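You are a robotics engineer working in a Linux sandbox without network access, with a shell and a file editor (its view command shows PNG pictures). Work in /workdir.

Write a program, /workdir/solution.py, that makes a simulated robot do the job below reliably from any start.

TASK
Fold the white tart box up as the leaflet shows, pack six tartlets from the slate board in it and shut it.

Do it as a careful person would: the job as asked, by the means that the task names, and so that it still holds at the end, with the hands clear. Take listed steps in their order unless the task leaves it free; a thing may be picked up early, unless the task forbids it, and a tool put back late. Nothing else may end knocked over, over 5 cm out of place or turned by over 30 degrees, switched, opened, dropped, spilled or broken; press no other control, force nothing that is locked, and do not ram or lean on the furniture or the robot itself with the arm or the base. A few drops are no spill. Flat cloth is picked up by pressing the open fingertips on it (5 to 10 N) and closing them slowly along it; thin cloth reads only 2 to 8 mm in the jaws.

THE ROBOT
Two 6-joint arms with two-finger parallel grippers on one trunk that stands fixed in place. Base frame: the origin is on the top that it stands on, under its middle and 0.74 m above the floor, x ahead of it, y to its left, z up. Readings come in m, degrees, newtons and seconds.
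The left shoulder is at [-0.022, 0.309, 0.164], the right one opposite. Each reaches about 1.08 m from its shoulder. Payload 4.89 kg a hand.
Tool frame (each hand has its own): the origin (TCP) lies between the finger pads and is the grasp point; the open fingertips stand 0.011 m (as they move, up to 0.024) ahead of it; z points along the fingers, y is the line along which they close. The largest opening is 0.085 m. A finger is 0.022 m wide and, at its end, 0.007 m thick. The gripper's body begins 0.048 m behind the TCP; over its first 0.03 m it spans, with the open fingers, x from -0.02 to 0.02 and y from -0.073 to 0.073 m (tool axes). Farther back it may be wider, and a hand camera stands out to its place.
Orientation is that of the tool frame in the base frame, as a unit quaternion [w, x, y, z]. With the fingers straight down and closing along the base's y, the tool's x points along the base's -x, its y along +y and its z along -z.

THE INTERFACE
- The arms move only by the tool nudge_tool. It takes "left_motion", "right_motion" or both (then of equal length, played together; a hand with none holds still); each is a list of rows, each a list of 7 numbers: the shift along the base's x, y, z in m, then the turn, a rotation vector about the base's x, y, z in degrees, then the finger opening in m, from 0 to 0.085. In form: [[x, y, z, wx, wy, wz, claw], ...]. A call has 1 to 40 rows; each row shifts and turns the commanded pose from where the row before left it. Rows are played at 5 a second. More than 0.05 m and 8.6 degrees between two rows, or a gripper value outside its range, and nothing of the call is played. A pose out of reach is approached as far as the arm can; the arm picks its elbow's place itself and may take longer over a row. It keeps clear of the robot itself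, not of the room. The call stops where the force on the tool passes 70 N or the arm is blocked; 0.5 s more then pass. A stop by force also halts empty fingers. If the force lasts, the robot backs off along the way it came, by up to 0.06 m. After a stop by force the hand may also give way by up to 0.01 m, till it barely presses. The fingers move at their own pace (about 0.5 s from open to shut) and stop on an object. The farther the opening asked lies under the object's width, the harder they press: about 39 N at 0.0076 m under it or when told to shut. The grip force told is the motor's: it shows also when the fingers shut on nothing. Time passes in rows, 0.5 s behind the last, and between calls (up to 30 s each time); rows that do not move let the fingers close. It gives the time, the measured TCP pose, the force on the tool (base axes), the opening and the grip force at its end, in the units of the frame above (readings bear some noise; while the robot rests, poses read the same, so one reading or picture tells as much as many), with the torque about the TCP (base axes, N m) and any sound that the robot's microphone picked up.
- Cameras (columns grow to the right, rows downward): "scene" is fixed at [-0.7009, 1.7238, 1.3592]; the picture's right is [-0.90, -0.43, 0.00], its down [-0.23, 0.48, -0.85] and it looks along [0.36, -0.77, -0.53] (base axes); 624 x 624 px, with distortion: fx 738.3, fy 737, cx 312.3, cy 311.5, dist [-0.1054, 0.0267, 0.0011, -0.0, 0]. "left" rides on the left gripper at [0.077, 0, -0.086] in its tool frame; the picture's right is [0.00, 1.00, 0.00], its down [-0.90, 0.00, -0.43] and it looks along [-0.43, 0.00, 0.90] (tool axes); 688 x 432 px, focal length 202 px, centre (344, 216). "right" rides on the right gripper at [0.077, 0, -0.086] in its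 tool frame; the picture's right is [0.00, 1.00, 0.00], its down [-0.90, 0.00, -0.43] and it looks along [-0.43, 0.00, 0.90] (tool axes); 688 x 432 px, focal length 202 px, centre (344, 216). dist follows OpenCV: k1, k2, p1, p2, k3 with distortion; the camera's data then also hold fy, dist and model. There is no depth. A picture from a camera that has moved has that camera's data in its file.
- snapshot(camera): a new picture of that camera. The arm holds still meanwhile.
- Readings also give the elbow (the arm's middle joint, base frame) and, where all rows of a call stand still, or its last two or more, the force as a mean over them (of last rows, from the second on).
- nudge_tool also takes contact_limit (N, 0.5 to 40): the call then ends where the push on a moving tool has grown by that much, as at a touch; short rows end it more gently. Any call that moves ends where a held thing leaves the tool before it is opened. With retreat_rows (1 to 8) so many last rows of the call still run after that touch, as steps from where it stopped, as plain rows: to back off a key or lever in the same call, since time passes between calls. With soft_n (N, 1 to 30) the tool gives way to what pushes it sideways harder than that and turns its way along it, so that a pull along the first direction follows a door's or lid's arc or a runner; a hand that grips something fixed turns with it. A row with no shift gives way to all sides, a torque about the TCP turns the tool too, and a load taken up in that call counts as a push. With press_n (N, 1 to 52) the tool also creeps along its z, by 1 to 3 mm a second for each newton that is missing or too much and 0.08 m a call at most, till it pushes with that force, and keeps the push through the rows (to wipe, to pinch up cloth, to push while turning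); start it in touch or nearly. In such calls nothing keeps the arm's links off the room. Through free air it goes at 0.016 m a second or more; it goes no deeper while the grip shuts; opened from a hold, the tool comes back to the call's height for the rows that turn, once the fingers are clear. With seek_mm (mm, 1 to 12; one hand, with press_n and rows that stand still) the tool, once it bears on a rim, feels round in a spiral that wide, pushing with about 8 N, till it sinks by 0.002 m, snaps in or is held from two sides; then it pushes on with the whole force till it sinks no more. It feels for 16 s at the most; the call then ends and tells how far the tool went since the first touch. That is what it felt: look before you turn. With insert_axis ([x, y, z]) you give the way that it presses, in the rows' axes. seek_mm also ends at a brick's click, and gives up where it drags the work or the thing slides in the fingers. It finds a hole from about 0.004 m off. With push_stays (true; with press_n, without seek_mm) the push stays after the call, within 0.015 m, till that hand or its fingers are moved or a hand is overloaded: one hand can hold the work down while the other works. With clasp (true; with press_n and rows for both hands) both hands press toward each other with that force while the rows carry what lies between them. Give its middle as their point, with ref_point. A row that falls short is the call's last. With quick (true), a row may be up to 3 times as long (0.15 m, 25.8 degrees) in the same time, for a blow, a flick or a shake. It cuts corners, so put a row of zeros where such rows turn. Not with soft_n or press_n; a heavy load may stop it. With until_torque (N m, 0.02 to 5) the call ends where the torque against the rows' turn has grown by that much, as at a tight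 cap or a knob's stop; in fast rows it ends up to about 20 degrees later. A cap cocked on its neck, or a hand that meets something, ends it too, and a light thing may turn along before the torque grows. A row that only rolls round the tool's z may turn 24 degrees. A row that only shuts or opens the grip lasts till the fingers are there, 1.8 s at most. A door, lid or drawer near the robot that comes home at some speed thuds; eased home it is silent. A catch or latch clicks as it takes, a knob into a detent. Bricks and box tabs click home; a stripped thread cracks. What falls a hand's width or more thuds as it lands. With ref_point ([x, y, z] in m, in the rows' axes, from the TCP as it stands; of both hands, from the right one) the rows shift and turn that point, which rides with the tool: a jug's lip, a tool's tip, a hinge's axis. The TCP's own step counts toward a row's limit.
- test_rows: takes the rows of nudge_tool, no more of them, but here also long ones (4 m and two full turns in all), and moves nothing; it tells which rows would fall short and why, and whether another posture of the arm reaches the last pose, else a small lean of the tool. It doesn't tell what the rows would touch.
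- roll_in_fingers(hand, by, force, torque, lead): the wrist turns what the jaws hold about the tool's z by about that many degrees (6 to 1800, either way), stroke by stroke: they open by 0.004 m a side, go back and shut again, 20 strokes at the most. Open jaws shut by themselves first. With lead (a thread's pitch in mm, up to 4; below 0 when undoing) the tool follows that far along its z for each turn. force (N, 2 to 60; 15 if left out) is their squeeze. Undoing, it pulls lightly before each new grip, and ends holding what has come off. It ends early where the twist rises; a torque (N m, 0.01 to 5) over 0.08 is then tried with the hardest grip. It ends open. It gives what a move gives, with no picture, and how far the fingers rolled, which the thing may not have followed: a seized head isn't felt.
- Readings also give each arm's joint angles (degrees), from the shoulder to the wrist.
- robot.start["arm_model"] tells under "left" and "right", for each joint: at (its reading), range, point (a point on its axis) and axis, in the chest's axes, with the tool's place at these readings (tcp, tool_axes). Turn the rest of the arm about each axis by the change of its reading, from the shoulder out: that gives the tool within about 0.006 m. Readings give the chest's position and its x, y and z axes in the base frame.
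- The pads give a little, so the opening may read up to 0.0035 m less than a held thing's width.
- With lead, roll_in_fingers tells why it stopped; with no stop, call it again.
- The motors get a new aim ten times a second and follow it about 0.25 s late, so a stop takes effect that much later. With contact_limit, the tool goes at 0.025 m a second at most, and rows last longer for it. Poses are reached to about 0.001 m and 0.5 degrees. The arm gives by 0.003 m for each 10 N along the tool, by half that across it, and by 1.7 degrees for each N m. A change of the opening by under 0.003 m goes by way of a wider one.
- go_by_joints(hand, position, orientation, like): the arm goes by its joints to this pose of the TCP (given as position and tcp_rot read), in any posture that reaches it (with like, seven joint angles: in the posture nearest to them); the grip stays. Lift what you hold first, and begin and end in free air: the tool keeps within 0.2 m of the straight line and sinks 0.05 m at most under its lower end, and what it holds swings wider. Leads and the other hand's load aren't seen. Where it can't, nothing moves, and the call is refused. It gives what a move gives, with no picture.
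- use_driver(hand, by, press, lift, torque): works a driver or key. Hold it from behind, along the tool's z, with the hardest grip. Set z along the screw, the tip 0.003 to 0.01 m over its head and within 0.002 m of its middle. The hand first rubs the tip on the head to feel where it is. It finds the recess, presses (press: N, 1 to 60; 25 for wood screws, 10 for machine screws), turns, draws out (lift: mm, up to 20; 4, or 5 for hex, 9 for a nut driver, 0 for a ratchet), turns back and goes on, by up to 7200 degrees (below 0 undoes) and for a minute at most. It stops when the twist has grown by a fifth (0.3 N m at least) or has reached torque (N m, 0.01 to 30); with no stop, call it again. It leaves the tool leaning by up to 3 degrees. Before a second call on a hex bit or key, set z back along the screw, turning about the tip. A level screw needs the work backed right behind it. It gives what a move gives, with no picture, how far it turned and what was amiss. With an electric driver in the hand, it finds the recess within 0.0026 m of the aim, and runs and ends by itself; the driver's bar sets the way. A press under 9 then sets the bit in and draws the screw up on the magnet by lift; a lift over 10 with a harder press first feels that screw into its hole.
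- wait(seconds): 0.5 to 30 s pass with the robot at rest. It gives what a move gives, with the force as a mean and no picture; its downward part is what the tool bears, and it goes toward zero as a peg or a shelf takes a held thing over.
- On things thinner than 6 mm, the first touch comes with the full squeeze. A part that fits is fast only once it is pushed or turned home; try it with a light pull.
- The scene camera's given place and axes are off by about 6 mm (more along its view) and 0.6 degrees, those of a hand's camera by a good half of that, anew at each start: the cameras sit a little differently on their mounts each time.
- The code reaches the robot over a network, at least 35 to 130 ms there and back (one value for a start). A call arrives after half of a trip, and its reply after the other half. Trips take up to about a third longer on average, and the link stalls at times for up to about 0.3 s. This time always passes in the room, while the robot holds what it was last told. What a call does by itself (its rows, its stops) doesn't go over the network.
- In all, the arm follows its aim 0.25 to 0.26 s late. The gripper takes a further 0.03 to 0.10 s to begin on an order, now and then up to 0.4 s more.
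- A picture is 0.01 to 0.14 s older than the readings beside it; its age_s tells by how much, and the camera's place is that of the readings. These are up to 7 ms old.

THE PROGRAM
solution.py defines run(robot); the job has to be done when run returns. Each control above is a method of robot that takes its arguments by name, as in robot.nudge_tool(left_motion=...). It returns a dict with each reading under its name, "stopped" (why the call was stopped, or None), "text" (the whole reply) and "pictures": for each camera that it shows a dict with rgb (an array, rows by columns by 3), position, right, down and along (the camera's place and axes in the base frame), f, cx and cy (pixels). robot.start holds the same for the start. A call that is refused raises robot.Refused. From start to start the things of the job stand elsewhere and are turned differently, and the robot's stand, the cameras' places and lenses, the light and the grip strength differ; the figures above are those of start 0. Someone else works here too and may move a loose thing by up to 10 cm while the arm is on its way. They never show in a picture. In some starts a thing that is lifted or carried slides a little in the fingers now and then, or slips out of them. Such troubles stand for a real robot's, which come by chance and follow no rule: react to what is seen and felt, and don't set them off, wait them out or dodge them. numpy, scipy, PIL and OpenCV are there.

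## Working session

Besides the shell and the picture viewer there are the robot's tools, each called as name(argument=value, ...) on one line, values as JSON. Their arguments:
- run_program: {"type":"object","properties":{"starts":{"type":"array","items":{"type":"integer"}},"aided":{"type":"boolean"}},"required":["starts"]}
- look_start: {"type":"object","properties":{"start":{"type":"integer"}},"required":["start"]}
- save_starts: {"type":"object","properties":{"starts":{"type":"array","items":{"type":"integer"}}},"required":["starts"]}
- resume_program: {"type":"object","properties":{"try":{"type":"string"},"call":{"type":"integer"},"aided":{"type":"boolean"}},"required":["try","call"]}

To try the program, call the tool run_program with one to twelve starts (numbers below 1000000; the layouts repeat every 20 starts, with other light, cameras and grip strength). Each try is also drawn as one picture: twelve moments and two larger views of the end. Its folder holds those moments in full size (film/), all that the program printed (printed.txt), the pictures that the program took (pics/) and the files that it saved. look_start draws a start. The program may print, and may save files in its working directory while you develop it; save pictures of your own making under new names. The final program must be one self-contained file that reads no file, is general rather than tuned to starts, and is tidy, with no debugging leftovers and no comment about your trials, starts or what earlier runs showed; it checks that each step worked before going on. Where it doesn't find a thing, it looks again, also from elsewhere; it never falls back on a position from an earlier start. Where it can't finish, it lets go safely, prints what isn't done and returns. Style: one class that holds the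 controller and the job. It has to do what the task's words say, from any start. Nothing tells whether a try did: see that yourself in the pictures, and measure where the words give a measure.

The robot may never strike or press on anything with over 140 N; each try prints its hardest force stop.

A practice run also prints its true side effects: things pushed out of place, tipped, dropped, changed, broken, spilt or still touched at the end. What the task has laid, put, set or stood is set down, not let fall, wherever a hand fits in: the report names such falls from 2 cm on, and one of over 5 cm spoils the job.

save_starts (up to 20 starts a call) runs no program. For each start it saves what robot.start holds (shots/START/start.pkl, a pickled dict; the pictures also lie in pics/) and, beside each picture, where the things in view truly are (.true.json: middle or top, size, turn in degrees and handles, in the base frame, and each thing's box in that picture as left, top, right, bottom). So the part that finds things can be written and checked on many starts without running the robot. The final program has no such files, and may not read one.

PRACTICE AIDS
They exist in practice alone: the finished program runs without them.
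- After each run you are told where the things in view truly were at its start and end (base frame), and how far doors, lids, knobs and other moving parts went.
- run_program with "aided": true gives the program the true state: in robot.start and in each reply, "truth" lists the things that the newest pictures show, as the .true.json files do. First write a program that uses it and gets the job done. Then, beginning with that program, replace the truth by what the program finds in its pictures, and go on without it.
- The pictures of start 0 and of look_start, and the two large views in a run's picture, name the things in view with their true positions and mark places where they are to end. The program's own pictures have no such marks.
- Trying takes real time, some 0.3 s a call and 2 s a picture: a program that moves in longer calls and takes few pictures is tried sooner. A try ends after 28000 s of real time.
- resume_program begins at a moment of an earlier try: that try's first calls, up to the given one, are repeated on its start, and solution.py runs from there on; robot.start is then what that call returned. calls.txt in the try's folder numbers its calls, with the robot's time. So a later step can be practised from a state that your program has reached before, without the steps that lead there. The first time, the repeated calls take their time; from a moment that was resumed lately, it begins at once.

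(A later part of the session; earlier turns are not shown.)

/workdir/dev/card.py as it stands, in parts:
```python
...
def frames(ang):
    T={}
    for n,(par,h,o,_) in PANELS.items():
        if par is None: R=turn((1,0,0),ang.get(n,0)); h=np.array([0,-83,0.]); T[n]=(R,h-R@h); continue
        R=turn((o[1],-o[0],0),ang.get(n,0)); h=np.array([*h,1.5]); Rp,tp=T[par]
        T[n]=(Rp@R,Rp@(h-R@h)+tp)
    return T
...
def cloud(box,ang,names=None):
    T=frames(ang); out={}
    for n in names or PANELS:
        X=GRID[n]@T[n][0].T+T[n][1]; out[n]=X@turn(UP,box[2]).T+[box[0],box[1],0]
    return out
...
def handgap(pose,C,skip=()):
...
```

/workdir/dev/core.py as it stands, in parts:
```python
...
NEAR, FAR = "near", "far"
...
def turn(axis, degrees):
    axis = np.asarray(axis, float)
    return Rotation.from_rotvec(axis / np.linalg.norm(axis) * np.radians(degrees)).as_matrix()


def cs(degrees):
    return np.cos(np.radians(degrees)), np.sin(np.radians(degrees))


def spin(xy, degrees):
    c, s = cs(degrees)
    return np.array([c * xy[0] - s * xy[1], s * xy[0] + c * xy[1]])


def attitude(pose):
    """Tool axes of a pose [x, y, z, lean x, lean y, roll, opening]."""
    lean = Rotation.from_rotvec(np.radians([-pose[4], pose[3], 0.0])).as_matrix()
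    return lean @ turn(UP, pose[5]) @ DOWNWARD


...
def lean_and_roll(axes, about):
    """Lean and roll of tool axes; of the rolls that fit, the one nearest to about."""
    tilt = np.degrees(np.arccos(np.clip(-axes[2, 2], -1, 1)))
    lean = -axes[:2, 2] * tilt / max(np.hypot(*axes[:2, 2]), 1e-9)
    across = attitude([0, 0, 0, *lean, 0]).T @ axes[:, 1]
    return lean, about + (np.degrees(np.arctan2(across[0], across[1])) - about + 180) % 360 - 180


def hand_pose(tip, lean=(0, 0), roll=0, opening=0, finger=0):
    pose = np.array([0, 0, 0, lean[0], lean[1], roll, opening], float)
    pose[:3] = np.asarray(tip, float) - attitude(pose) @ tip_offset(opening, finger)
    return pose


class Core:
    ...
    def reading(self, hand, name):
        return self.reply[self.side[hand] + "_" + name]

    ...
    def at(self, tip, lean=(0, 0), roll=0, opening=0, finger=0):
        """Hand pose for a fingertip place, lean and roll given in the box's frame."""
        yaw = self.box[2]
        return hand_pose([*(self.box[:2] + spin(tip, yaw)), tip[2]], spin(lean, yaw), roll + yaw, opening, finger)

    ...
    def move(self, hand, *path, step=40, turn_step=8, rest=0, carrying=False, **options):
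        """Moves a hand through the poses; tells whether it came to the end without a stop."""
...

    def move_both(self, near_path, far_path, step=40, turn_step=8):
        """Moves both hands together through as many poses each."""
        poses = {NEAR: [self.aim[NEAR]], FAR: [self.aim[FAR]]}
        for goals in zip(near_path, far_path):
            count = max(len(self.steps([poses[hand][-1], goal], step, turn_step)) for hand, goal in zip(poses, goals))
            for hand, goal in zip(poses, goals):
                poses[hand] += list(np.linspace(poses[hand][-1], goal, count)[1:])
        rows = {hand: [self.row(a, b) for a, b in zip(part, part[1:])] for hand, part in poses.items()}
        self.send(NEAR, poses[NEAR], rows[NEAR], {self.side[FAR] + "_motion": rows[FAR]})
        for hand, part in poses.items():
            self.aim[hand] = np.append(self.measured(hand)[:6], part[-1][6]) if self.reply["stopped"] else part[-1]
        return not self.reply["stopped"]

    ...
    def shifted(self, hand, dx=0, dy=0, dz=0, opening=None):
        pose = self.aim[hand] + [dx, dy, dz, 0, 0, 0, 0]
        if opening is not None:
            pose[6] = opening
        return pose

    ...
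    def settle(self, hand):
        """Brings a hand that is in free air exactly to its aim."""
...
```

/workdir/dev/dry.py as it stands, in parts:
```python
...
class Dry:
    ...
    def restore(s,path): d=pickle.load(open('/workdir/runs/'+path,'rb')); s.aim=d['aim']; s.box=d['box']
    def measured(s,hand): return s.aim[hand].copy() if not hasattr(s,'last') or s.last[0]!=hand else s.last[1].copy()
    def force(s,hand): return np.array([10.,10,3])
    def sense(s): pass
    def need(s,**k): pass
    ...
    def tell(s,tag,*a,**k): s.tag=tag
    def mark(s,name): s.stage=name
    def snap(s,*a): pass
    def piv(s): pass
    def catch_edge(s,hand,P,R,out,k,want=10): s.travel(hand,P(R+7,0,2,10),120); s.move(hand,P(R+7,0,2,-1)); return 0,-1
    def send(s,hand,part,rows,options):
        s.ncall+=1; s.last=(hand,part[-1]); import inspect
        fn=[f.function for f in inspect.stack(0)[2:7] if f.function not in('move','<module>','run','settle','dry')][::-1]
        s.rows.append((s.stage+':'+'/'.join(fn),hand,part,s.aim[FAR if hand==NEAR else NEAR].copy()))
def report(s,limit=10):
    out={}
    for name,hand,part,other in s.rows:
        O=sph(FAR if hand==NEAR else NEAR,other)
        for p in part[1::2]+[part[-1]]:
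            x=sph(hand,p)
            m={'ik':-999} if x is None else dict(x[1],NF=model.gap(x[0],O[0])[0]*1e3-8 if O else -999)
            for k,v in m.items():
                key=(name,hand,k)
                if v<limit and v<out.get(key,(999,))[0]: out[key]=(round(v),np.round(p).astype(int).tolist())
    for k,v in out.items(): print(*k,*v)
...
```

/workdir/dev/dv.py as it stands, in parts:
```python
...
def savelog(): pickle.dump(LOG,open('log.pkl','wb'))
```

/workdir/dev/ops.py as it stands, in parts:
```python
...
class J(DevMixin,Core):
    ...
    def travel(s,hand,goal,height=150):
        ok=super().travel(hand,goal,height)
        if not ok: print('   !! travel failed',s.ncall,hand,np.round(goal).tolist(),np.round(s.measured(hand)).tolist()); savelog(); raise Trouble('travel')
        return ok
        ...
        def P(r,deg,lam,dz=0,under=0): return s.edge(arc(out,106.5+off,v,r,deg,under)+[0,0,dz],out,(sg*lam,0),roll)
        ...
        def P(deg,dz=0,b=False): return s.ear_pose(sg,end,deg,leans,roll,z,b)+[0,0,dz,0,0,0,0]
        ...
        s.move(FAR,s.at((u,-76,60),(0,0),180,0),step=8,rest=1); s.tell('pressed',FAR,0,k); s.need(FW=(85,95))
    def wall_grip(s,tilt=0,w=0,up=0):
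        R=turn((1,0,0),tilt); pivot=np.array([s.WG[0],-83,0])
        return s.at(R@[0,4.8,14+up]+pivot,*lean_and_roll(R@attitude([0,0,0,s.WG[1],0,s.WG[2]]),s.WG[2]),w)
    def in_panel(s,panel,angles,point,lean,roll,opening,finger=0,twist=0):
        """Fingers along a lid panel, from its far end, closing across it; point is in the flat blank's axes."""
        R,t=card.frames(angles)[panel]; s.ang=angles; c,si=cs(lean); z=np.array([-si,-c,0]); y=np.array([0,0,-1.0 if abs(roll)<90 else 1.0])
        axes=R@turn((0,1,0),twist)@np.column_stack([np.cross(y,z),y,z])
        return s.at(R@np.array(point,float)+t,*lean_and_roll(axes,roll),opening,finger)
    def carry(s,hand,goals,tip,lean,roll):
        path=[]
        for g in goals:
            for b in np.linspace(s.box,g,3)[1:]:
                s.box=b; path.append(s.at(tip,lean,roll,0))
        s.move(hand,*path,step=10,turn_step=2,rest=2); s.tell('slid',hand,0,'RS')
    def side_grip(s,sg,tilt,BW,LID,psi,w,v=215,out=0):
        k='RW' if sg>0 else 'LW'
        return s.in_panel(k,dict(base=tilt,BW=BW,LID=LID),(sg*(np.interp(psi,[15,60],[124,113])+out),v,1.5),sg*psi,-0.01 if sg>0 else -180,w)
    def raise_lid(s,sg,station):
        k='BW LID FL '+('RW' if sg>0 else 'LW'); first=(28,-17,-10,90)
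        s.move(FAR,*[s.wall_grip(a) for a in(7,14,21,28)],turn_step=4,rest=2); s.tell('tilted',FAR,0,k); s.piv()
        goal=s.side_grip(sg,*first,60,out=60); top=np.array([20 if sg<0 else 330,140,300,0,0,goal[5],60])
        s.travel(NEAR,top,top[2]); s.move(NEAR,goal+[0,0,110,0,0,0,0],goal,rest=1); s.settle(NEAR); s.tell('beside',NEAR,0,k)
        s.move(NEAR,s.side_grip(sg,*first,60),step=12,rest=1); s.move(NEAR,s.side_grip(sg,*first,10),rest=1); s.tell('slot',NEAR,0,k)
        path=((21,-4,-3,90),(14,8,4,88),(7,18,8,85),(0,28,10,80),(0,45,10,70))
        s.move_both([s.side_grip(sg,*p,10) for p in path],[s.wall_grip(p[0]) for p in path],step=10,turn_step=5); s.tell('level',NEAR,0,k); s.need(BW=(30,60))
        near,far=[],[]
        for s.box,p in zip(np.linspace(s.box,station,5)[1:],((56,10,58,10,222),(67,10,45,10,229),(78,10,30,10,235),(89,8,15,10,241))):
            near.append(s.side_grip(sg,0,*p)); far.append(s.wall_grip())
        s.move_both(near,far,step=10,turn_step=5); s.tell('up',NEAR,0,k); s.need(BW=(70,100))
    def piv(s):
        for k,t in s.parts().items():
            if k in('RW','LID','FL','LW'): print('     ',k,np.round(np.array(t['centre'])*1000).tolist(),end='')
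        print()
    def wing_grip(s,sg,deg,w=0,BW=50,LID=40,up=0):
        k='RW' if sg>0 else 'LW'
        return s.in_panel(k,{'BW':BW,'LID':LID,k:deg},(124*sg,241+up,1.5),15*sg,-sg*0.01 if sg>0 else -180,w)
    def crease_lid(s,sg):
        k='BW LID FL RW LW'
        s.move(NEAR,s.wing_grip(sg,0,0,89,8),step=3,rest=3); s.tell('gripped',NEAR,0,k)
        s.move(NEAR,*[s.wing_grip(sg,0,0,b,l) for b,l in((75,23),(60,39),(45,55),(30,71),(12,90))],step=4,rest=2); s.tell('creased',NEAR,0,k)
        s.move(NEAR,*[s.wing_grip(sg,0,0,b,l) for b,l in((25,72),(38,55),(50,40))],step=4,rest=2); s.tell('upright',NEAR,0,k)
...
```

resume_program(try="039_start13", call=223, aided=true)

```text
start 13: the program crashed; ended at 541 s after 30 calls; force stops 0; side effects: tart box front is still touched; tart box inner is still touched; tart box left side is still touched; picture: runs/043_start13/film.png
truly, at the start (base frame, m): white tart box middle [0.066, 0.167, 0.002], turned -11.0 degrees; tartlet middle [0.216, -0.138, 0.021], turned 109.0 degrees; white tart box inside top [0.066, 0.169, 0.003], turned -11.0 degrees; tartlet middle [0.231, -0.216, 0.021], turned 156.0 degrees; tartlet middle [0.155, -0.231, 0.021], turned 62.0 degrees; tartlet middle [0.078, -0.246, 0.021], turned -32.0 degrees; tartlet middle [0.063, -0.167, 0.021], turned -79.0 degrees; tartlet middle [0.14, -0.152, 0.021], turned 15.0 degrees; tart box leaflet middle [0.451, 0.106, 0.133], turned -95.0 degrees; white tart box right front ear middle [0.171, 0.037, 0.002], turned to -0.0 degrees (shut 90.0, open 0.0); white tart box right side middle [0.192, 0.142, 0.002], turned to 0.0 degrees (shut 90.0, open 0.0); slate board middle [0.147, -0.192, 0.006], turned -79.0 degrees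; white tart box right back ear middle [0.213, 0.243, 0.002], turned to 0.0 degrees (shut 90.0, open 0.0); white tart box wall top middle [0.04, 0.04, 0.002], turned to -0.0 degrees (shut 90.0, open 0.0); white tart box inner wall middle [0.035, 0.015, 0.002], turned to 0.0 degrees (shut 90.0, open 0.0); white tart box front wall middle [0.045, 0.065, 0.002], turned to -0.0 degrees (shut 90.0, open 0.0)
truly, at the end (base frame, m): white tart box middle [0.158, 0.051, 0.002], turned 0.0 degrees; tartlet middle [0.216, -0.138, 0.021], turned 109.0 degrees; white tart box inside top [0.158, 0.053, 0.003], turned 0.0 degrees; tartlet middle [0.231, -0.216, 0.021], turned 156.0 degrees; tartlet middle [0.155, -0.231, 0.021], turned 62.0 degrees; tartlet middle [0.078, -0.246, 0.021], turned -32.0 degrees; tartlet middle [0.063, -0.167, 0.021], turned -79.0 degrees; tartlet middle [0.14, -0.152, 0.021], turned 15.0 degrees; white tart box right front ear middle [0.236, -0.027, 0.025], turned to 89.6 degrees (shut 90.0, open 0.0); white tart box wall top middle [0.158, -0.027, 0.047], turned to 90.0 degrees (shut 90.0, open 0.0); white tart box inner wall middle [0.158, -0.024, 0.025], turned to 90.6 degrees (shut 90.0, open 0.0); white tart box front wall middle [0.158, -0.03, 0.025], turned to 89.5 degrees (shut 90.0, open 0.0); white tart box right side middle [0.265, 0.052, 0.025], turned to 89.2 degrees (shut 90.0, open 0.0); white tart box right back ear middle [0.239, 0.132, 0.024], turned to 85.0 degrees (shut 90.0, open 0.0); white tart box right lid wing middle [0.276, 0.24, 0.055], turned to 0.1 degrees (shut 90.0, open 0.0); white tart box left side middle [0.051, 0.051, 0.025], turned to 89.9 degrees (shut 90.0, open 0.0)
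truly, parts that move: white tart box right front ear turns from 90 (shut) to 0 (open) degrees: -0 at the start, -0 to 90 on the way, 89.6 at the end; white tart box right side turns from 90 (shut) to 0 (open) degrees: 0 at the start, 0 to 89.3 on the way, 89.2 at the end; white tart box right back ear turns from 90 (shut) to 0 (open) degrees: 0 at the start, 0 to 89.3 on the way, 85 at the end; white tart box wall top turns from 90 (shut) to 0 (open) degrees: -0 at the start, -0 to 90.4 on the way, 90 at the end; white tart box inner wall turns from 90 (shut) to 0 (open) degrees: 0 at the start, 0 to 90.6 on the way, 90.6 at the end; white tart box front wall turns from 90 (shut) to 0 (open) degrees: -0 at the start, -0 to 90.5 on the way, 89.5 at the end; white tart box lid turns from 90 (shut) to 0 (open) degrees: 0.2 at the start, -10 to 80.1 on the way, 34.3 at the end; white tart box right lid wing turns from 90 (shut) to 0 (open) degrees: 0.1 at the start, 0.1 to 0.1 on the way, 0.1 at the end
 [-125.2, 110.8, 151.1] F[0.8, -0.3, -0.0] w3.0 LID=40 FL=-1 LW=-0 [157.7, 51.6, 0.2] tilt1
== creased at call 13
14:wing [-93.0, 91.2, 151.1] F[2.9, -0.7, 0.1] w3.3 LID=39 FL=-1 LW=118 [156.6, 51.4, 1.2] tilt1
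15:free [-112.6, 90.5, 236.8] F[-0.2, -0.3, -0.9] w24.0 BW=41 FL=-1 LW=61 [157.4, 51.2, 0.4] 
== lw1 at call 15
17:astride [-105.5, 99.3, 154.1] F[-1.5, 0.1, 4.4] w84.4 LID=76 FL=2 LW=61 [157.7, 51.1, 0.0] 
18:pinch90 [-92.9, 95.2, 152.8] F[-0.3, 0.0, 0.0] w49.1 LID=35 FL=1 LW=60 [157.7, 51.4, 0.2] 
19:pinch135 [-81.1, 98.4, 153.0] F[0.4, 0.1, 0.0] w28.9 LID=35 FL=1 LW=60 [157.7, 51.4, 0.2] 
20:pinch170 [-78.9, 107.1, 153.1] F[0.1, -0.1, -0.1] w9.2 LID=35 FL=1 LW=60 [157.7, 51.4, 0.2] 
21:flat [-78.0, 110.7, 153.2] F[0.1, -0.2, -0.2] w0.0 LID=35 FL=1 LW=60 [157.7, 51.4, 0.2] 
22:free [-96.8, 96.1, 237.8] F[0.5, -0.5, -0.2] w75.8 BW=13 LW=60 [157.8, 51.4, 0.2] 
== lw2 at call 22
   .. 23 the left upper arm leant on something, up to 20 N
   .. 24 the left upper arm leant on something, up to 18 N
   .. 25 the left upper arm leant on something, up to 17 N
   .. 26 the left upper arm leant on something, up to 14 N
   .. 27 the left upper arm leant on something, up to 11 N
   .. 28 the left upper arm leant on something, up to 12 N
   .. 29 the left upper arm leant on something, up to 9 N
29:rw [125.5, 110.7, 150.3] F[-0.4, 0.1, 0.1] w0.1 LID=46 RW=0 [164.7, 52.3, -4.0] 
   .. 30 the left upper arm leant on something, up to 6 N
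30:wing [94.0, 92.4, 150.3] F[-0.2, -0.0, -0.1] w0.1 BW=5 LID=34 RW=0 [157.8, 51.4, 0.2] 
Traceback (most recent call last):
  File "solution.py", line 8, in run
    s.turn_wing(1); s.mark('rw1'); s.pinch_wing(1); s.mark('rw2'); s.fold_flap(); s.mark('flap'); savelog()
    ~~~~~~~~~~~^^^
  File "/workdir/dev/ops.py", line 145, in turn_wing
    s.move(NEAR,*[s.wing_grip(sg,a) for a in range(8,121,8)],rest=2); s.tell('wing',NEAR,0,k); s.need(**{k[-2:]:(80,150)})
                                                                                               ~~~~~~^^^^^^^^^^^^^^^^^^^^^
  File "/workdir/dev/dv.py", line 48, in need
    if k in P and not a<=P[k]['now']<=b: savelog(); raise Trouble(f'{k} {P[k]["now"]}')
                                                    ^^^^^^^^^^^^^^^^^^^^^^^^^^^^^^^^^^^
core.Trouble: RW 0.1
```

```bash
cd /workdir; cat runs/043_start13/printed.txt | cut -c1-170 | head -24
```

```text
0:start [43.3, -78.7, 14.1] F[1.9, 0.3, 0.2] w9.8 RF=90 WT=90 IW=90 FW=90 RS=89 LID=0 RW=0 FL=0 RB=85 LS=89 [158.7, 29.9, -0.6] 
1:tilted [44.0, -85.6, 13.8] F[0.1, -0.1, -0.1] w9.8 BW=-17 LID=-10 FL=-1 [158.6, 19.6, -0.3] tilt26
      LID [160.0, 214.0, 79.0]      RW [279.0, 216.0, 79.0]      FL [161.0, 309.0, 77.0]
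6:beside [-173.2, 194.1, 88.8] F[-0.4, 0.4, 0.1] w60.6 BW=-8 LW=-1 [158.4, 19.6, -0.3] tilt27
8:slot [-112.3, 194.8, 89.6] F[0.1, -0.5, 1.1] w9.6 LID=-6 FL=-1 LW=-1 [159.3, 23.5, -1.6] tilt26
9:level [-114.0, 164.6, 106.1] F[0.3, 1.8, -0.6] w10.0 LID=11 FL=-1 LW=0 [157.8, 30.8, 0.1] tilt2
10:up [-124.9, 68.4, 161.9] F[0.0, 0.6, 0.0] w10.0 BW=85 LID=8 FL=-1 LW=2 [156.6, 50.7, 1.1] tilt1
== lid at call 10
11:gripped [-124.8, 68.6, 161.5] F[0.3, 0.4, 0.3] w3.2 BW=86 LID=9 FL=-1 LW=-1 [156.9, 50.8, 0.9] tilt1
12:creased [-124.8, 102.1, 125.2] F[-1.6, -0.9, 4.2] w3.2 LID=80 FL=-1 LW=-0 [158.3, 51.9, -0.0] 
13:upright [-125.2, 110.8, 151.1] F[0.8, -0.3, -0.0] w3.0 LID=40 FL=-1 LW=-0 [157.7, 51.6, 0.2] tilt1
== creased at call 13
14:wing [-93.0, 91.2, 151.1] F[2.9, -0.7, 0.1] w3.3 LID=39 FL=-1 LW=118 [156.6, 51.4, 1.2] tilt1
15:free [-112.6, 90.5, 236.8] F[-0.2, -0.3, -0.9] w24.0 BW=41 FL=-1 LW=61 [157.4, 51.2, 0.4] 
== lw1 at call 15
17:astride [-105.5, 99.3, 154.1] F[-1.5, 0.1, 4.4] w84.4 LID=76 FL=2 LW=61 [157.7, 51.1, 0.0] 
18:pinch90 [-92.9, 95.2, 152.8] F[-0.3, 0.0, 0.0] w49.1 LID=35 FL=1 LW=60 [157.7, 51.4, 0.2] 
19:pinch135 [-81.1, 98.4, 153.0] F[0.4, 0.1, 0.0] w28.9 LID=35 FL=1 LW=60 [157.7, 51.4, 0.2] 
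20:pinch170 [-78.9, 107.1, 153.1] F[0.1, -0.1, -0.1] w9.2 LID=35 FL=1 LW=60 [157.7, 51.4, 0.2] 
21:flat [-78.0, 110.7, 153.2] F[0.1, -0.2, -0.2] w0.0 LID=35 FL=1 LW=60 [157.7, 51.4, 0.2] 
22:free [-96.8, 96.1, 237.8] F[0.5, -0.5, -0.2] w75.8 BW=13 LW=60 [157.8, 51.4, 0.2] 
== lw2 at call 22
   .. 23 the left upper arm leant on something, up to 20 N
   .. 24 the left upper arm leant on something, up to 18 N
```

```bash
cd /workdir; python - <<'E'
t=open('dev/ops.py').read()
a=t.index("    def wall_grip"); b=t.index("LBL=")
t=t[:a]+'''    def wall_grip(s,tilt=0,w=0,up=0):
        R=turn((1,0,0),tilt); pivot=np.array([s.WG[0],-83,0])
        return s.at(R@[0,4.8,14+up]+pivot,*lean_and_roll(R@attitude([0,0,0,s.WG[1],0,s.WG[2]]),s.WG[2]),w)
    def in_panel(s,panel,angles,point,lean,roll,opening,finger=0,twist=0):
        """Fingers along a lid panel, from its far end, closing across it; point is in the flat blank's axes."""
        R,t=card.frames(angles)[panel]; s.ang=angles; c,si=cs(lean); z=np.array([-si,-c,0]); y=np.array([0,0,-1.0 if abs(roll)<90 else 1.0])
        axes=R@turn((0,1,0),twist)@np.column_stack([np.cross(y,z),y,z])
        return s.at(R@np.array(point,float)+t,*lean_and_roll(axes,roll),opening,finger)
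    def carry(s,hand,goals):
        path=[]
        for g in goals:
            for s.box in np.linspace(s.box,g,3)[1:]: path.append(s.wall_grip())
        s.move(hand,*path,step=10,turn_step=2,rest=2); s.tell('slid',hand,0,'RS')
    def side_grip(s,sg,tilt,BW,LID,psi,w,v=215,out=0):
        k='RW' if sg>0 else 'LW'
        return s.in_panel(k,dict(base=tilt,BW=BW,LID=LID),(sg*(np.interp(psi,[15,60],[124,113])+out),v,1.5),sg*psi,0 if sg>0 else -180,w)
    def raise_lid(s,sg,station):
        hand,other=(FAR,NEAR) if sg>0 else (NEAR,FAR)
        k='BW LID FL '+('RW' if sg>0 else 'LW'); first=(28,-17,-10,90)
        s.move(other,*[s.wall_grip(a) for a in(7,14,21,28)],turn_step=4,rest=2); s.tell('tilted',other,0,k)
        goal=s.side_grip(sg,*first,60,out=60); top=np.array([20 if sg<0 else 380,140,300,0,0,goal[5],60])
        s.travel(hand,top,top[2]); s.move(hand,goal+[0,0,110,0,0,0,0],goal,rest=1); s.settle(hand); s.tell('beside',hand,0,k)
        s.move(hand,s.side_grip(sg,*first,60),step=12,rest=1); s.move(hand,s.side_grip(sg,*first,10),rest=1); s.tell('slot',hand,0,k)
        path=((21,-4,-3,90),(14,8,4,88),(7,18,8,85),(0,28,10,80),(0,45,10,70))
        s.move_both({hand:[s.side_grip(sg,*p,10) for p in path],other:[s.wall_grip(p[0]) for p in path]},step=10,turn_step=5); s.tell('level',hand,0,k); s.need(BW=(30,60))
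        paths={hand:[],other:[]}
        for s.box,p in zip(np.linspace(s.box,station,5)[1:],((56,10,58,10,222),(67,10,45,10,229),(78,10,30,10,235),(91,10,15,10,241))):
            paths[hand].append(s.side_grip(sg,0,*p)); paths[other].append(s.wall_grip())
        s.move_both(paths,step=10,turn_step=5); s.tell('up',hand,0,k); s.need(BW=(70,100))
        s.move(hand,s.wing_grip(sg,0,10),s.wing_grip(sg,0),step=8,rest=2); s.tell('held',hand,0,k)
        s.move(other,s.wall_grip(0,30),rest=1); s.move(other,s.wall_grip(0,30,70),step=15); s.tell('letgo',other,0,k)
        s.travel(other,s.wing_grip(-sg,0,50,60),250); s.move(other,s.wing_grip(-sg,0,50),step=12,rest=1); s.move(other,s.wing_grip(-sg,0),rest=2); s.tell('other',other,0,'BW LID LW RW')
    OPEN=dict(BW=75,LID=10)
    def wing_grip(s,sg,deg,w=0,up=0):
        k='RW' if sg>0 else 'LW'
        return s.in_panel(k,{**s.OPEN,k:deg},(124*sg,241+up,1.5),15*sg,0 if sg>0 else -180,w)
    def pinch_pose(s,sg,deg,more=0,up=0):
        psi=np.interp(deg,[30,60,90,120,150],[55,40,28,10,0]); c,si=cs(deg); cp,sp=cs(psi); r=np.interp(deg,[110,160],[35.5,22])
        front=np.array([r*c,np.maximum(35.5*si,0)])+np.array([sp,cp])*1.5
        w=(front[1]+1.5+11*sp)/cp; mid=front-np.array([sp,cp])*w/2
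        return s.in_panel('LID',{**s.OPEN,'RW' if sg>0 else 'LW':deg},(sg*(103+mid[0]),243+up,1.5+mid[1]),27*sg,0 if sg>0 else -180,np.clip(w+more,0,85),0,sg*psi)
    def fold_wing(s,sg):
        hand=FAR if sg>0 else NEAR; k='BW LID FL '+('RW' if sg>0 else 'LW')
        s.move(hand,*[s.wing_grip(sg,a) for a in range(8,81,8)],rest=2); s.tell('wing',hand,0,k); s.need(**{k[-2:]:(60,100)})
        s.move(hand,*[s.wing_grip(sg,a) for a in(68,56,44)],s.wing_grip(sg,44,20),s.wing_grip(sg,44,20,up=85),step=20); s.tell('free',hand,0,k)
        s.move(hand,s.pinch_pose(sg,42,26,85),step=20,rest=1); s.move(hand,s.pinch_pose(sg,42,26),step=12,rest=1); s.tell('astride',hand,0,k)
        for d in((42,60,75,90),(105,120,135),(150,160,170)):
            s.move(hand,*[s.pinch_pose(sg,a) for a in d],step=4,turn_step=4,rest=2); s.tell(f'pinch{d[-1]}',hand,0,k)
        s.move(hand,s.pinch_pose(sg,180,-10),rest=3); s.tell('flat',hand,0,k); s.need(**{k[-2:]:(150,190)})
    def backrest(s,sg,w=64,up=0,BW=75,LID=10,back=0):
        return s.in_panel('LID',dict(BW=BW,LID=LID,RW=95,LW=95),(sg*(86+up*.5),238+up,-back),30*sg,0 if sg>0 else -180,w,sg)
    def flap_grip(s,FL,w=0,up=0): return s.in_panel('FL',{**s.OPEN,'FL':FL,'RW':95,'LW':95},(30,292+up,1.5),0,180,w)
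    def fold_flap(s):
        k='BW LID FL RW LW'
        s.move(FAR,s.backrest(1,back=4),step=10,rest=2); s.move(FAR,s.backrest(1,up=90,back=4),step=20); s.tell('off',FAR,0,k)
        s.travel(FAR,s.flap_grip(0,40,45),0); s.move(FAR,s.flap_grip(0,40),step=12,rest=1); s.move(FAR,s.flap_grip(0),rest=2); s.tell('gripped',FAR,0,k)
        s.move(NEAR,s.backrest(-1),step=10,rest=2); s.tell('backrest',NEAR,-1,k)
        s.move(FAR,*[s.flap_grip(a) for a in range(8,113,8)],step=15,rest=2); s.tell('flap',FAR,0,k)
        s.move(FAR,*[s.flap_grip(a) for a in(100,88,76,64)],s.flap_grip(64,24),s.flap_grip(64,24,45),step=15,rest=2); s.tell('free',FAR,0,k)
        s.move(NEAR,s.backrest(-1,BW=64,LID=6),step=6,rest=2); s.tell('leant',NEAR,-1,k)
    TILT=22
    def tart_pose(s,xy,z,bearing,w):
        return hand_pose([*xy,z],s.TILT*np.array(cs(bearing)),bearing,w)
    def pick_bearing(s,xy):
        def room(b):
            d=np.array(cs(b))*np.sin(np.radians(s.TILT))
            return min(np.linalg.norm(xy+266*d-[60,-420])-272,min(np.linalg.norm(xy+r*d) for r in(120,266))-95,330-(xy+266*d)[0]+60,30)-abs(b-20)*0.02
        return max(range(-40,181,10),key=room)
    def pack(s,xy,uv):
        xy=np.array(xy); b=s.pick_bearing(xy)
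        s.travel(FAR,s.tart_pose(xy,50,b,66),130); s.move(FAR,s.tart_pose(xy,19,b,66),step=8,rest=1)
        s.move(FAR,s.tart_pose(xy,19,b,52),s.tart_pose(xy,19,b,44),rest=2); print('   grip',b,np.round(s.measured(FAR),1).tolist(),s.reading(FAR,'gripper_force'),np.round(s.force(FAR),1))
        to=s.box[:2]+spin(uv,s.box[2]); c=s.box[2]-45
        s.move(FAR,s.tart_pose(xy,85,b,44),s.tart_pose(to,85,c,44),s.tart_pose(to,16,c,44),step=20,rest=1,carrying=True); print('   over',np.round(s.measured(FAR),1).tolist(),s.reading(FAR,'gripper_force'),np.round(s.force(FAR),1))
        s.move(FAR,s.tart_pose(to,10,c,44),step=3,rest=2); f=s.force(FAR)
        s.move(FAR,s.tart_pose(to,10,c,57),rest=1); s.move(FAR,s.tart_pose(to,85,c,57),step=15); print('   set',np.round(f,1),np.round(to),[np.round(np.array(t['centre'])*1000).tolist() for t in s.truth if t['name']=='tartlet' and abs(t['centre'][1]*1000*s.mirror[1]-to[1])+abs(t['centre'][0]*1000-to[0])<30])
    def over_lid(s,BW,LID,ly,w,back=0,up=0,FL=58):
        s.ang=dict(BW=BW,LID=LID,FL=FL,RW=95,LW=95); R,t=card.frames(s.ang)['LID']
        return s.at(R@[10,250+up,-back]+t,(0,ly),180,w,-1)
    def shut(s):
        k='BW LID FL RW LW'; P=s.over_lid
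        s.travel(FAR,P(64,6,20,75,12,75),280); s.move(FAR,P(64,6,20,75,12),step=12); s.move(FAR,P(70,8,14,75),step=5,rest=1); s.tell('behind',FAR,-1,k)
        s.move(NEAR,s.backrest(-1,85,0,64,6),s.backrest(-1,85,100,64,6),step=20); s.move(NEAR,s.shifted(NEAR,dz=40)); s.tell('nearoff',NEAR,-1,k)
        for path in(((80,10,4),(87,15,-4),(88,30,-12)),((89,40,-17),(89,50,-22)),((89,65,-28),)):
            s.move(FAR,*[P(*p,75) for p in path],step=8,turn_step=4,rest=2); s.tell(f'{path[-1]}',FAR,-1,k)
        s.travel(NEAR,s.at((-10,108,15),(0,0),-90),200); s.move(NEAR,s.at((-10,94,15),(0,0),-90),step=4,rest=2); s.tell('backstop',NEAR,0,k); s.mark('ajar')
        s.move(FAR,*[P(90,65+a,-30,w) for a,w in((0,65),(1,55),(2,47),(3,41),(5,36))],step=2,rest=3); s.tell('flapin',FAR,-1,k)
        for a in(76,80.5):
            s.move(FAR,P(90,a,-30,35.5),step=3,rest=2); s.tell(f'lid{a}',FAR,-1,k)
        s.move(FAR,P(90,81,-10,38),P(90,82,10,38),step=3,turn_step=5,rest=2); s.tell('rolled',FAR,-1,k)
        s.move(FAR,P(90,91,10,38),step=3,rest=3); s.tell('down',FAR,-1,k)
        s.move(FAR,s.shifted(FAR,dz=60),step=10,rest=2); s.tell('faroff',FAR,-1,k)
        s.move(NEAR,s.shifted(NEAR,dy=15),s.shifted(NEAR,dy=15,dz=120),step=10,rest=2); s.tell('end',NEAR,0,k)
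'''+t[b:]
open('dev/ops.py','w').write(t)
t=open('dev/core.py').read()
t=t.replace("def move_both(self, near_path, far_path, step=40, turn_step=8):","def move_both(self, paths, step=40, turn_step=8):").replace("for goals in zip(near_path, far_path):","for goals in zip(paths[NEAR], paths[FAR]):")
open('dev/core.py','w').write(t)
t=open('dev/dry.py').read()
t=t.replace("s.aim[FAR if hand==NEAR else NEAR].copy()))","s.aim[FAR if hand==NEAR else NEAR].copy(),s.box.copy(),dict(getattr(s,'ang',{}))))")
t=t.replace("for name,hand,part,other in s.rows:","for name,hand,part,other,box,ang in s.rows:\n        if ang and hasattr(s,'cardcheck'):\n            C=card.cloud(box,dict(RS=90,LS=90,RF=90,LF=90,RB=90,LB=90,FW=90,WT=90,IW=90,**ang))\n            for h,p in((hand,part[-1]),('other',other)):\n                g=card.handgap(p,C,skip=[('*','pad'),('*','plate')])\n                if g[0]<limit: print('  card',name,h,g,ang)")
t=t.replace("    def piv(s): pass","    def piv(s): pass\n    cardcheck=1; truth=[]\n    def reading(s,*a): return 0")
t=t.replace("m.J=D;","model.LEAFSIDE=int(sys.argv[2]) if len(sys.argv)>2 else 1; m.print=ops.print=lambda *a:None; m.J=D;")
open('dev/dry.py','w').write(t)
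E
cat > solution.py <<'E'
import sys; sys.path.insert(0,'/workdir/dev')
from ops import *
def run(robot):
    s=J(robot); s.restore('039_start13/state_Q.pkl'); s.sense(); s.tell('start',FAR,0); s.need(FW=(85,95),WT=(85,95))
    s.raise_lid(-1,(157,52,0)); s.mark('lid')
    s.fold_wing(-1); s.mark('lw'); s.fold_wing(1); s.mark('rw'); s.fold_flap(); s.mark('flap'); s.sense()
    for xy,uv in zip([(216,-138),(231,-216),(140,-152),(155,-231),(63,-167),(78,-246)],[(-60,30),(0,30),(60,30),(-60,-28),(0,-28),(60,-28)]): s.pack(xy,uv)
    s.mark('packed'); s.sense(); s.shut(); savelog()
E
python dev/dry.py 10
```

```text
  card :raise_lid/travel/travel other (6.5, 'IW', 'knuckle') {'base': 28, 'BW': -17, 'LID': -10}
  card :raise_lid/travel/travel other (6.5, 'IW', 'knuckle') {'base': 28, 'BW': -17, 'LID': -10}
  card :raise_lid other (6.5, 'IW', 'knuckle') {'base': 28, 'BW': -17, 'LID': -10}
  card :raise_lid other (6.5, 'IW', 'knuckle') {'base': 28, 'BW': -17, 'LID': -10}
  card :raise_lid other (6.5, 'IW', 'knuckle') {'base': 28, 'BW': -17, 'LID': -10}
  card :raise_lid other (6.5, 'IW', 'knuckle') {'base': 0, 'BW': 91, 'LID': 10}
  card :raise_lid other (6.5, 'IW', 'knuckle') {'BW': 75, 'LID': 10, 'LW': 0}
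  card lid:fold_wing near (8.4, 'FL', 'knuckle') {'BW': 75, 'LID': 10, 'LW': 90}
  card lid:fold_wing near (1.9, 'FL', 'knuckle') {'BW': 75, 'LID': 10, 'LW': 135}
  card lid:fold_wing near (0.0, 'FL', 'knuckle') {'BW': 75, 'LID': 10, 'LW': 170}
  card lid:fold_wing near (-1.5, 'FL', 'knuckle') {'BW': 75, 'LID': 10, 'LW': 180}
  card lw:fold_wing other (-1.5, 'FL', 'knuckle') {'BW': 75, 'LID': 10, 'RW': 80}
  card lw:fold_wing other (-1.5, 'FL', 'knuckle') {'BW': 75, 'LID': 10, 'RW': 44}
  card lw:fold_wing other (-1.5, 'FL', 'knuckle') {'BW': 75, 'LID': 10, 'RW': 42}
  card lw:fold_wing other (-1.5, 'FL', 'knuckle') {'BW': 75, 'LID': 10, 'RW': 42}
  card lw:fold_wing far (8.4, 'FL', 'knuckle') {'BW': 75, 'LID': 10, 'RW': 90}
  card lw:fold_wing other (-1.5, 'FL', 'knuckle') {'BW': 75, 'LID': 10, 'RW': 90}
  card lw:fold_wing far (1.9, 'FL', 'knuckle') {'BW': 75, 'LID': 10, 'RW': 135}
  card lw:fold_wing other (-1.5, 'FL', 'knuckle') {'BW': 75, 'LID': 10, 'RW': 135}
  card lw:fold_wing far (0.0, 'FL', 'knuckle') {'BW': 75, 'LID': 10, 'RW': 170}
  card lw:fold_wing other (-1.5, 'FL', 'knuckle') {'BW': 75, 'LID': 10, 'RW': 170}
  card lw:fold_wing far (-1.5, 'FL', 'knuckle') {'BW': 75, 'LID': 10, 'RW': 180}
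  card lw:fold_wing other (-1.5, 'FL', 'knuckle') {'BW': 75, 'LID': 10, 'RW': 180}
  card rw:fold_flap far (4.0, 'LID', 'knuckle') {'BW': 75, 'LID': 10, 'RW': 95, 'LW': 95}
  card rw:fold_flap other (-1.5, 'FL', 'knuckle') {'BW': 75, 'LID': 10, 'RW': 95, 'LW': 95}
  card rw:fold_flap other (-1.5, 'FL', 'knuckle') {'BW': 75, 'LID': 10, 'RW': 95, 'LW': 95}
  card rw:fold_flap/travel/travel other (-1.5, 'FL', 'knuckle') {'BW': 75, 'LID': 10, 'FL': 0, 'RW': 95, 'LW': 95}
  card rw:fold_flap/travel/travel other (-1.5, 'FL', 'knuckle') {'BW': 75, 'LID': 10, 'FL': 0, 'RW': 95, 'LW': 95}
  card rw:fold_flap other (-1.5, 'FL', 'knuckle') {'BW': 75, 'LID': 10, 'FL': 0, 'RW': 95, 'LW': 95}
  card rw:fold_flap other (-1.5, 'FL', 'knuckle') {'BW': 75, 'LID': 10, 'FL': 0, 'RW': 95, 'LW': 95}
  card rw:fold_flap near (0.0, 'LID', 'knuckle') {'BW': 75, 'LID': 10, 'RW': 95, 'LW': 95}
  card rw:fold_flap other (0.0, 'LID', 'knuckle') {'BW': 75, 'LID': 10, 'FL': 112, 'RW': 95, 'LW': 95}
  card rw:fold_flap other (0.0, 'LID', 'knuckle') {'BW': 75, 'LID': 10, 'FL': 64, 'RW': 95, 'LW': 95}
  card rw:fold_flap near (0.0, 'LID', 'knuckle') {'BW': 64, 'LID': 6, 'RW': 95, 'LW': 95}
  card flap:pack/travel/travel other (0.0, 'LID', 'knuckle') {'BW': 64, 'LID': 6, 'RW': 95, 'LW': 95}
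  card flap:pack/travel/travel other (0.0, 'LID', 'knuckle') {'BW': 64, 'LID': 6, 'RW': 95, 'LW': 95}
  card flap:pack other (0.0, 'LID', 'knuckle') {'BW': 64, 'LID': 6, 'RW': 95, 'LW': 95}
  card flap:pack other (0.0, 'LID', 'knuckle') {'BW': 64, 'LID': 6, 'RW': 95, 'LW': 95}
  card flap:pack other (0.0, 'LID', 'knuckle') {'BW': 64, 'LID': 6, 'RW': 95, 'LW': 95}
  card flap:pack other (0.0, 'LID', 'knuckle') {'BW': 64, 'LID': 6, 'RW': 95, 'LW': 95}
  card flap:pack far (9.7, 'LS', 'knuckle') {'BW': 64, 'LID': 6, 'RW': 95, 'LW': 95}
  card flap:pack other (0.0, 'LID', 'knuckle') {'BW': 64, 'LID': 6, 'RW': 95, 'LW': 95}
  card flap:pack other (0.0, 'LID', 'knuckle') {'BW': 64, 'LID': 6, 'RW': 95, 'LW': 95}
  card flap:pack/travel/travel other (0.0, 'LID', 'knuckle') {'BW': 64, 'LID': 6, 'RW': 95, 'LW': 95}
  card flap:pack/travel/travel other (0.0, 'LID', 'knuckle') {'BW': 64, 'LID': 6, 'RW': 95, 'LW': 95}
  card flap:pack other (0.0, 'LID', 'knuckle') {'BW': 64, 'LID': 6, 'RW': 95, 'LW': 95}
  card flap:pack other (0.0, 'LID', 'knuckle') {'BW': 64, 'LID': 6, 'RW': 95, 'LW': 95}
  card flap:pack other (0.0, 'LID', 'knuckle') {'BW': 64, 'LID': 6, 'RW': 95, 'LW': 95}
  card flap:pack other (0.0, 'LID', 'knuckle') {'BW': 64, 'LID': 6, 'RW': 95, 'LW': 95}
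  card flap:pack other (0.0, 'LID', 'knuckle') {'BW': 64, 'LID': 6, 'RW': 95, 'LW': 95}
  card flap:pack other (0.0, 'LID', 'knuckle') {'BW': 64, 'LID': 6, 'RW': 95, 'LW': 95}
  card flap:pack/travel/travel other (0.0, 'LID', 'knuckle') {'BW': 64, 'LID': 6, 'RW': 95, 'LW': 95}
  card flap:pack/travel/travel other (0.0, 'LID', 'knuckle') {'BW': 64, 'LID': 6, 'RW': 95, 'LW': 95}
  card flap:pack other (0.0, 'LID', 'knuckle') {'BW': 64, 'LID': 6, 'RW': 95, 'LW': 95}
  card flap:pack other (0.0, 'LID', 'knuckle') {'BW': 64, 'LID': 6, 'RW': 95, 'LW': 95}
  card flap:pack far (3.1, 'RS', 'knuckle') {'BW': 64, 'LID': 6, 'RW': 95, 'LW': 95}
  card flap:pack other (0.0, 'LID', 'knuckle') {'BW': 64, 'LID': 6, 'RW': 95, 'LW': 95}
  card flap:pack far (-1.8, 'RS', 'knuckle') {'BW': 64, 'LID': 6, 'RW': 95, 'LW': 95}
  card flap:pack other (0.0, 'LID', 'knuckle') {'BW': 64, 'LID': 6, 'RW': 95, 'LW': 95}
  card flap:pack far (-1.8, 'RS', 'knuckle') {'BW': 64, 'LID': 6, 'RW': 95, 'LW': 95}
  card flap:pack other (0.0, 'LID', 'knuckle') {'BW': 64, 'LID': 6, 'RW': 95, 'LW': 95}
  card flap:pack other (0.0, 'LID', 'knuckle') {'BW': 64, 'LID': 6, 'RW': 95, 'LW': 95}
  card flap:pack/travel/travel other (0.0, 'LID', 'knuckle') {'BW': 64, 'LID': 6, 'RW': 95, 'LW': 95}
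  card flap:pack/travel/travel other (0.0, 'LID', 'knuckle') {'BW': 64, 'LID': 6, 'RW': 95, 'LW': 95}
  card flap:pack other (0.0, 'LID', 'knuckle') {'BW': 64, 'LID': 6, 'RW': 95, 'LW': 95}
  card flap:pack other (0.0, 'LID', 'knuckle') {'BW': 64, 'LID': 6, 'RW': 95, 'LW': 95}
  card flap:pack far (3.0, 'WT', 'knuckle') {'BW': 64, 'LID': 6, 'RW': 95, 'LW': 95}
  card flap:pack other (0.0, 'LID', 'knuckle') {'BW': 64, 'LID': 6, 'RW': 95, 'LW': 95}
  card flap:pack far (-2.6, 'WT', 'knuckle') {'BW': 64, 'LID': 6, 'RW': 95, 'LW': 95}
  card flap:pack other (0.0, 'LID', 'knuckle') {'BW': 64, 'LID': 6, 'RW': 95, 'LW': 95}
  card flap:pack far (-2.6, 'WT', 'knuckle') {'BW': 64, 'LID': 6, 'RW': 95, 'LW': 95}
  card flap:pack other (0.0, 'LID', 'knuckle') {'BW': 64, 'LID': 6, 'RW': 95, 'LW': 95}
  card flap:pack other (0.0, 'LID', 'knuckle') {'BW': 64, 'LID': 6, 'RW': 95, 'LW': 95}
  card flap:pack/travel/travel other (0.0, 'LID', 'knuckle') {'BW': 64, 'LID': 6, 'RW': 95, 'LW': 95}
  card flap:pack/travel/travel other (0.0, 'LID', 'knuckle') {'BW': 64, 'LID': 6, 'RW': 95, 'LW': 95}
  card flap:pack other (0.0, 'LID', 'knuckle') {'BW': 64, 'LID': 6, 'RW': 95, 'LW': 95}
  card flap:pack other (0.0, 'LID', 'knuckle') {'BW': 64, 'LID': 6, 'RW': 95, 'LW': 95}
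  card flap:pack far (3.0, 'IW', 'knuckle') {'BW': 64, 'LID': 6, 'RW': 95, 'LW': 95}
  card flap:pack other (0.0, 'LID', 'knuckle') {'BW': 64, 'LID': 6, 'RW': 95, 'LW': 95}
  card flap:pack far (-2.6, 'FW', 'knuckle') {'BW': 64, 'LID': 6, 'RW': 95, 'LW': 95}
  card flap:pack other (0.0, 'LID', 'knuckle') {'BW': 64, 'LID': 6, 'RW': 95, 'LW': 95}
  card flap:pack far (-2.6, 'FW', 'knuckle') {'BW': 64, 'LID': 6, 'RW': 95, 'LW': 95}
  card flap:pack other (0.0, 'LID', 'knuckle') {'BW': 64, 'LID': 6, 'RW': 95, 'LW': 95}
  card flap:pack other (0.0, 'LID', 'knuckle') {'BW': 64, 'LID': 6, 'RW': 95, 'LW': 95}
  card flap:pack/travel/travel other (0.0, 'LID', 'knuckle') {'BW': 64, 'LID': 6, 'RW': 95, 'LW': 95}
  card flap:pack/travel/travel other (0.0, 'LID', 'knuckle') {'BW': 64, 'LID': 6, 'RW': 95, 'LW': 95}
  card flap:pack other (0.0, 'LID', 'knuckle') {'BW': 64, 'LID': 6, 'RW': 95, 'LW': 95}
  card flap:pack other (0.0, 'LID', 'knuckle') {'BW': 64, 'LID': 6, 'RW': 95, 'LW': 95}
  card flap:pack far (3.0, 'IW', 'knuckle') {'BW': 64, 'LID': 6, 'RW': 95, 'LW': 95}
  card flap:pack other (0.0, 'LID', 'knuckle') {'BW': 64, 'LID': 6, 'RW': 95, 'LW': 95}
  card flap:pack far (-2.3, 'WT', 'knuckle') {'BW': 64, 'LID': 6, 'RW': 95, 'LW': 95}
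  card flap:pack other (0.0, 'LID', 'knuckle') {'BW': 64, 'LID': 6, 'RW': 95, 'LW': 95}
  card flap:pack far (-2.3, 'WT', 'knuckle') {'BW': 64, 'LID': 6, 'RW': 95, 'LW': 95}
  card flap:pack other (0.0, 'LID', 'knuckle') {'BW': 64, 'LID': 6, 'RW': 95, 'LW': 95}
  card flap:pack other (0.0, 'LID', 'knuckle') {'BW': 64, 'LID': 6, 'RW': 95, 'LW': 95}
  card packed:shut/travel/travel other (0.0, 'LID', 'knuckle') {'BW': 64, 'LID': 6, 'FL': 58, 'RW': 95, 'LW': 95}
  card packed:shut/travel/travel other (0.0, 'LID', 'knuckle') {'BW': 64, 'LID': 6, 'FL': 58, 'RW': 95, 'LW': 95}
  card packed:shut other (0.0, 'LID', 'knuckle') {'BW': 64, 'LID': 6, 'FL': 58, 'RW': 95, 'LW': 95}
  card packed:shut other (-7.3, 'FL', 'knuckle') {'BW': 64, 'LID': 6, 'RW': 95, 'LW': 95}
  card packed:shut other (-7.3, 'FL', 'knuckle') {'BW': 64, 'LID': 6, 'RW': 95, 'LW': 95}
  card packed:shut near (8.4, 'LID', 'knuckle') {'BW': 89, 'LID': 65, 'FL': 58, 'RW': 95, 'LW': 95}
  card ajar:shut other (9.2, 'LID', 'knuckle') {'BW': 90, 'LID': 70, 'FL': 58, 'RW': 95, 'LW': 95}
  card ajar:shut other (9.8, 'LID', 'knuckle') {'BW': 90, 'LID': 76, 'FL': 58, 'RW': 95, 'LW': 95}
:raise_lid far leaf -6 [206, -67, 35, 10, -28, 181, 0]
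:raise_lid near mast 0 [27, 106, 182, -15, -11, -181, 10]
rw:fold_flap far leaf -77 [187, 124, 187, 0, -107, 180, 0]
rw:fold_flap far lim -25 [187, 123, 191, 0, -101, 180, 0]
flap:pack far leaf -7 [238, -213, 38, 21, 8, 20, 52]
flap:pack far NF -6 [102, 77, 43, 16, -16, -45, 57]
flap:pack far mast 7 [102, 19, 103, 16, -16, -45, 57]
flap:pack/travel/travel far leaf 6 [237, -214, 66, 21, 8, 20, 66]
flap:pack/travel/travel far mast 7 [91, -42, 130, 17, -8, -23, 60]
packed:shut far NF -1 [167, 185, 200, 0, 20, 180, 75]
packed:shut near NF 6 [66, 156, 170, -31, 18, -175, 85]
ajar:shut far NF 6 [167, -3, 91, 0, 10, 180, 38]
108 calls
```

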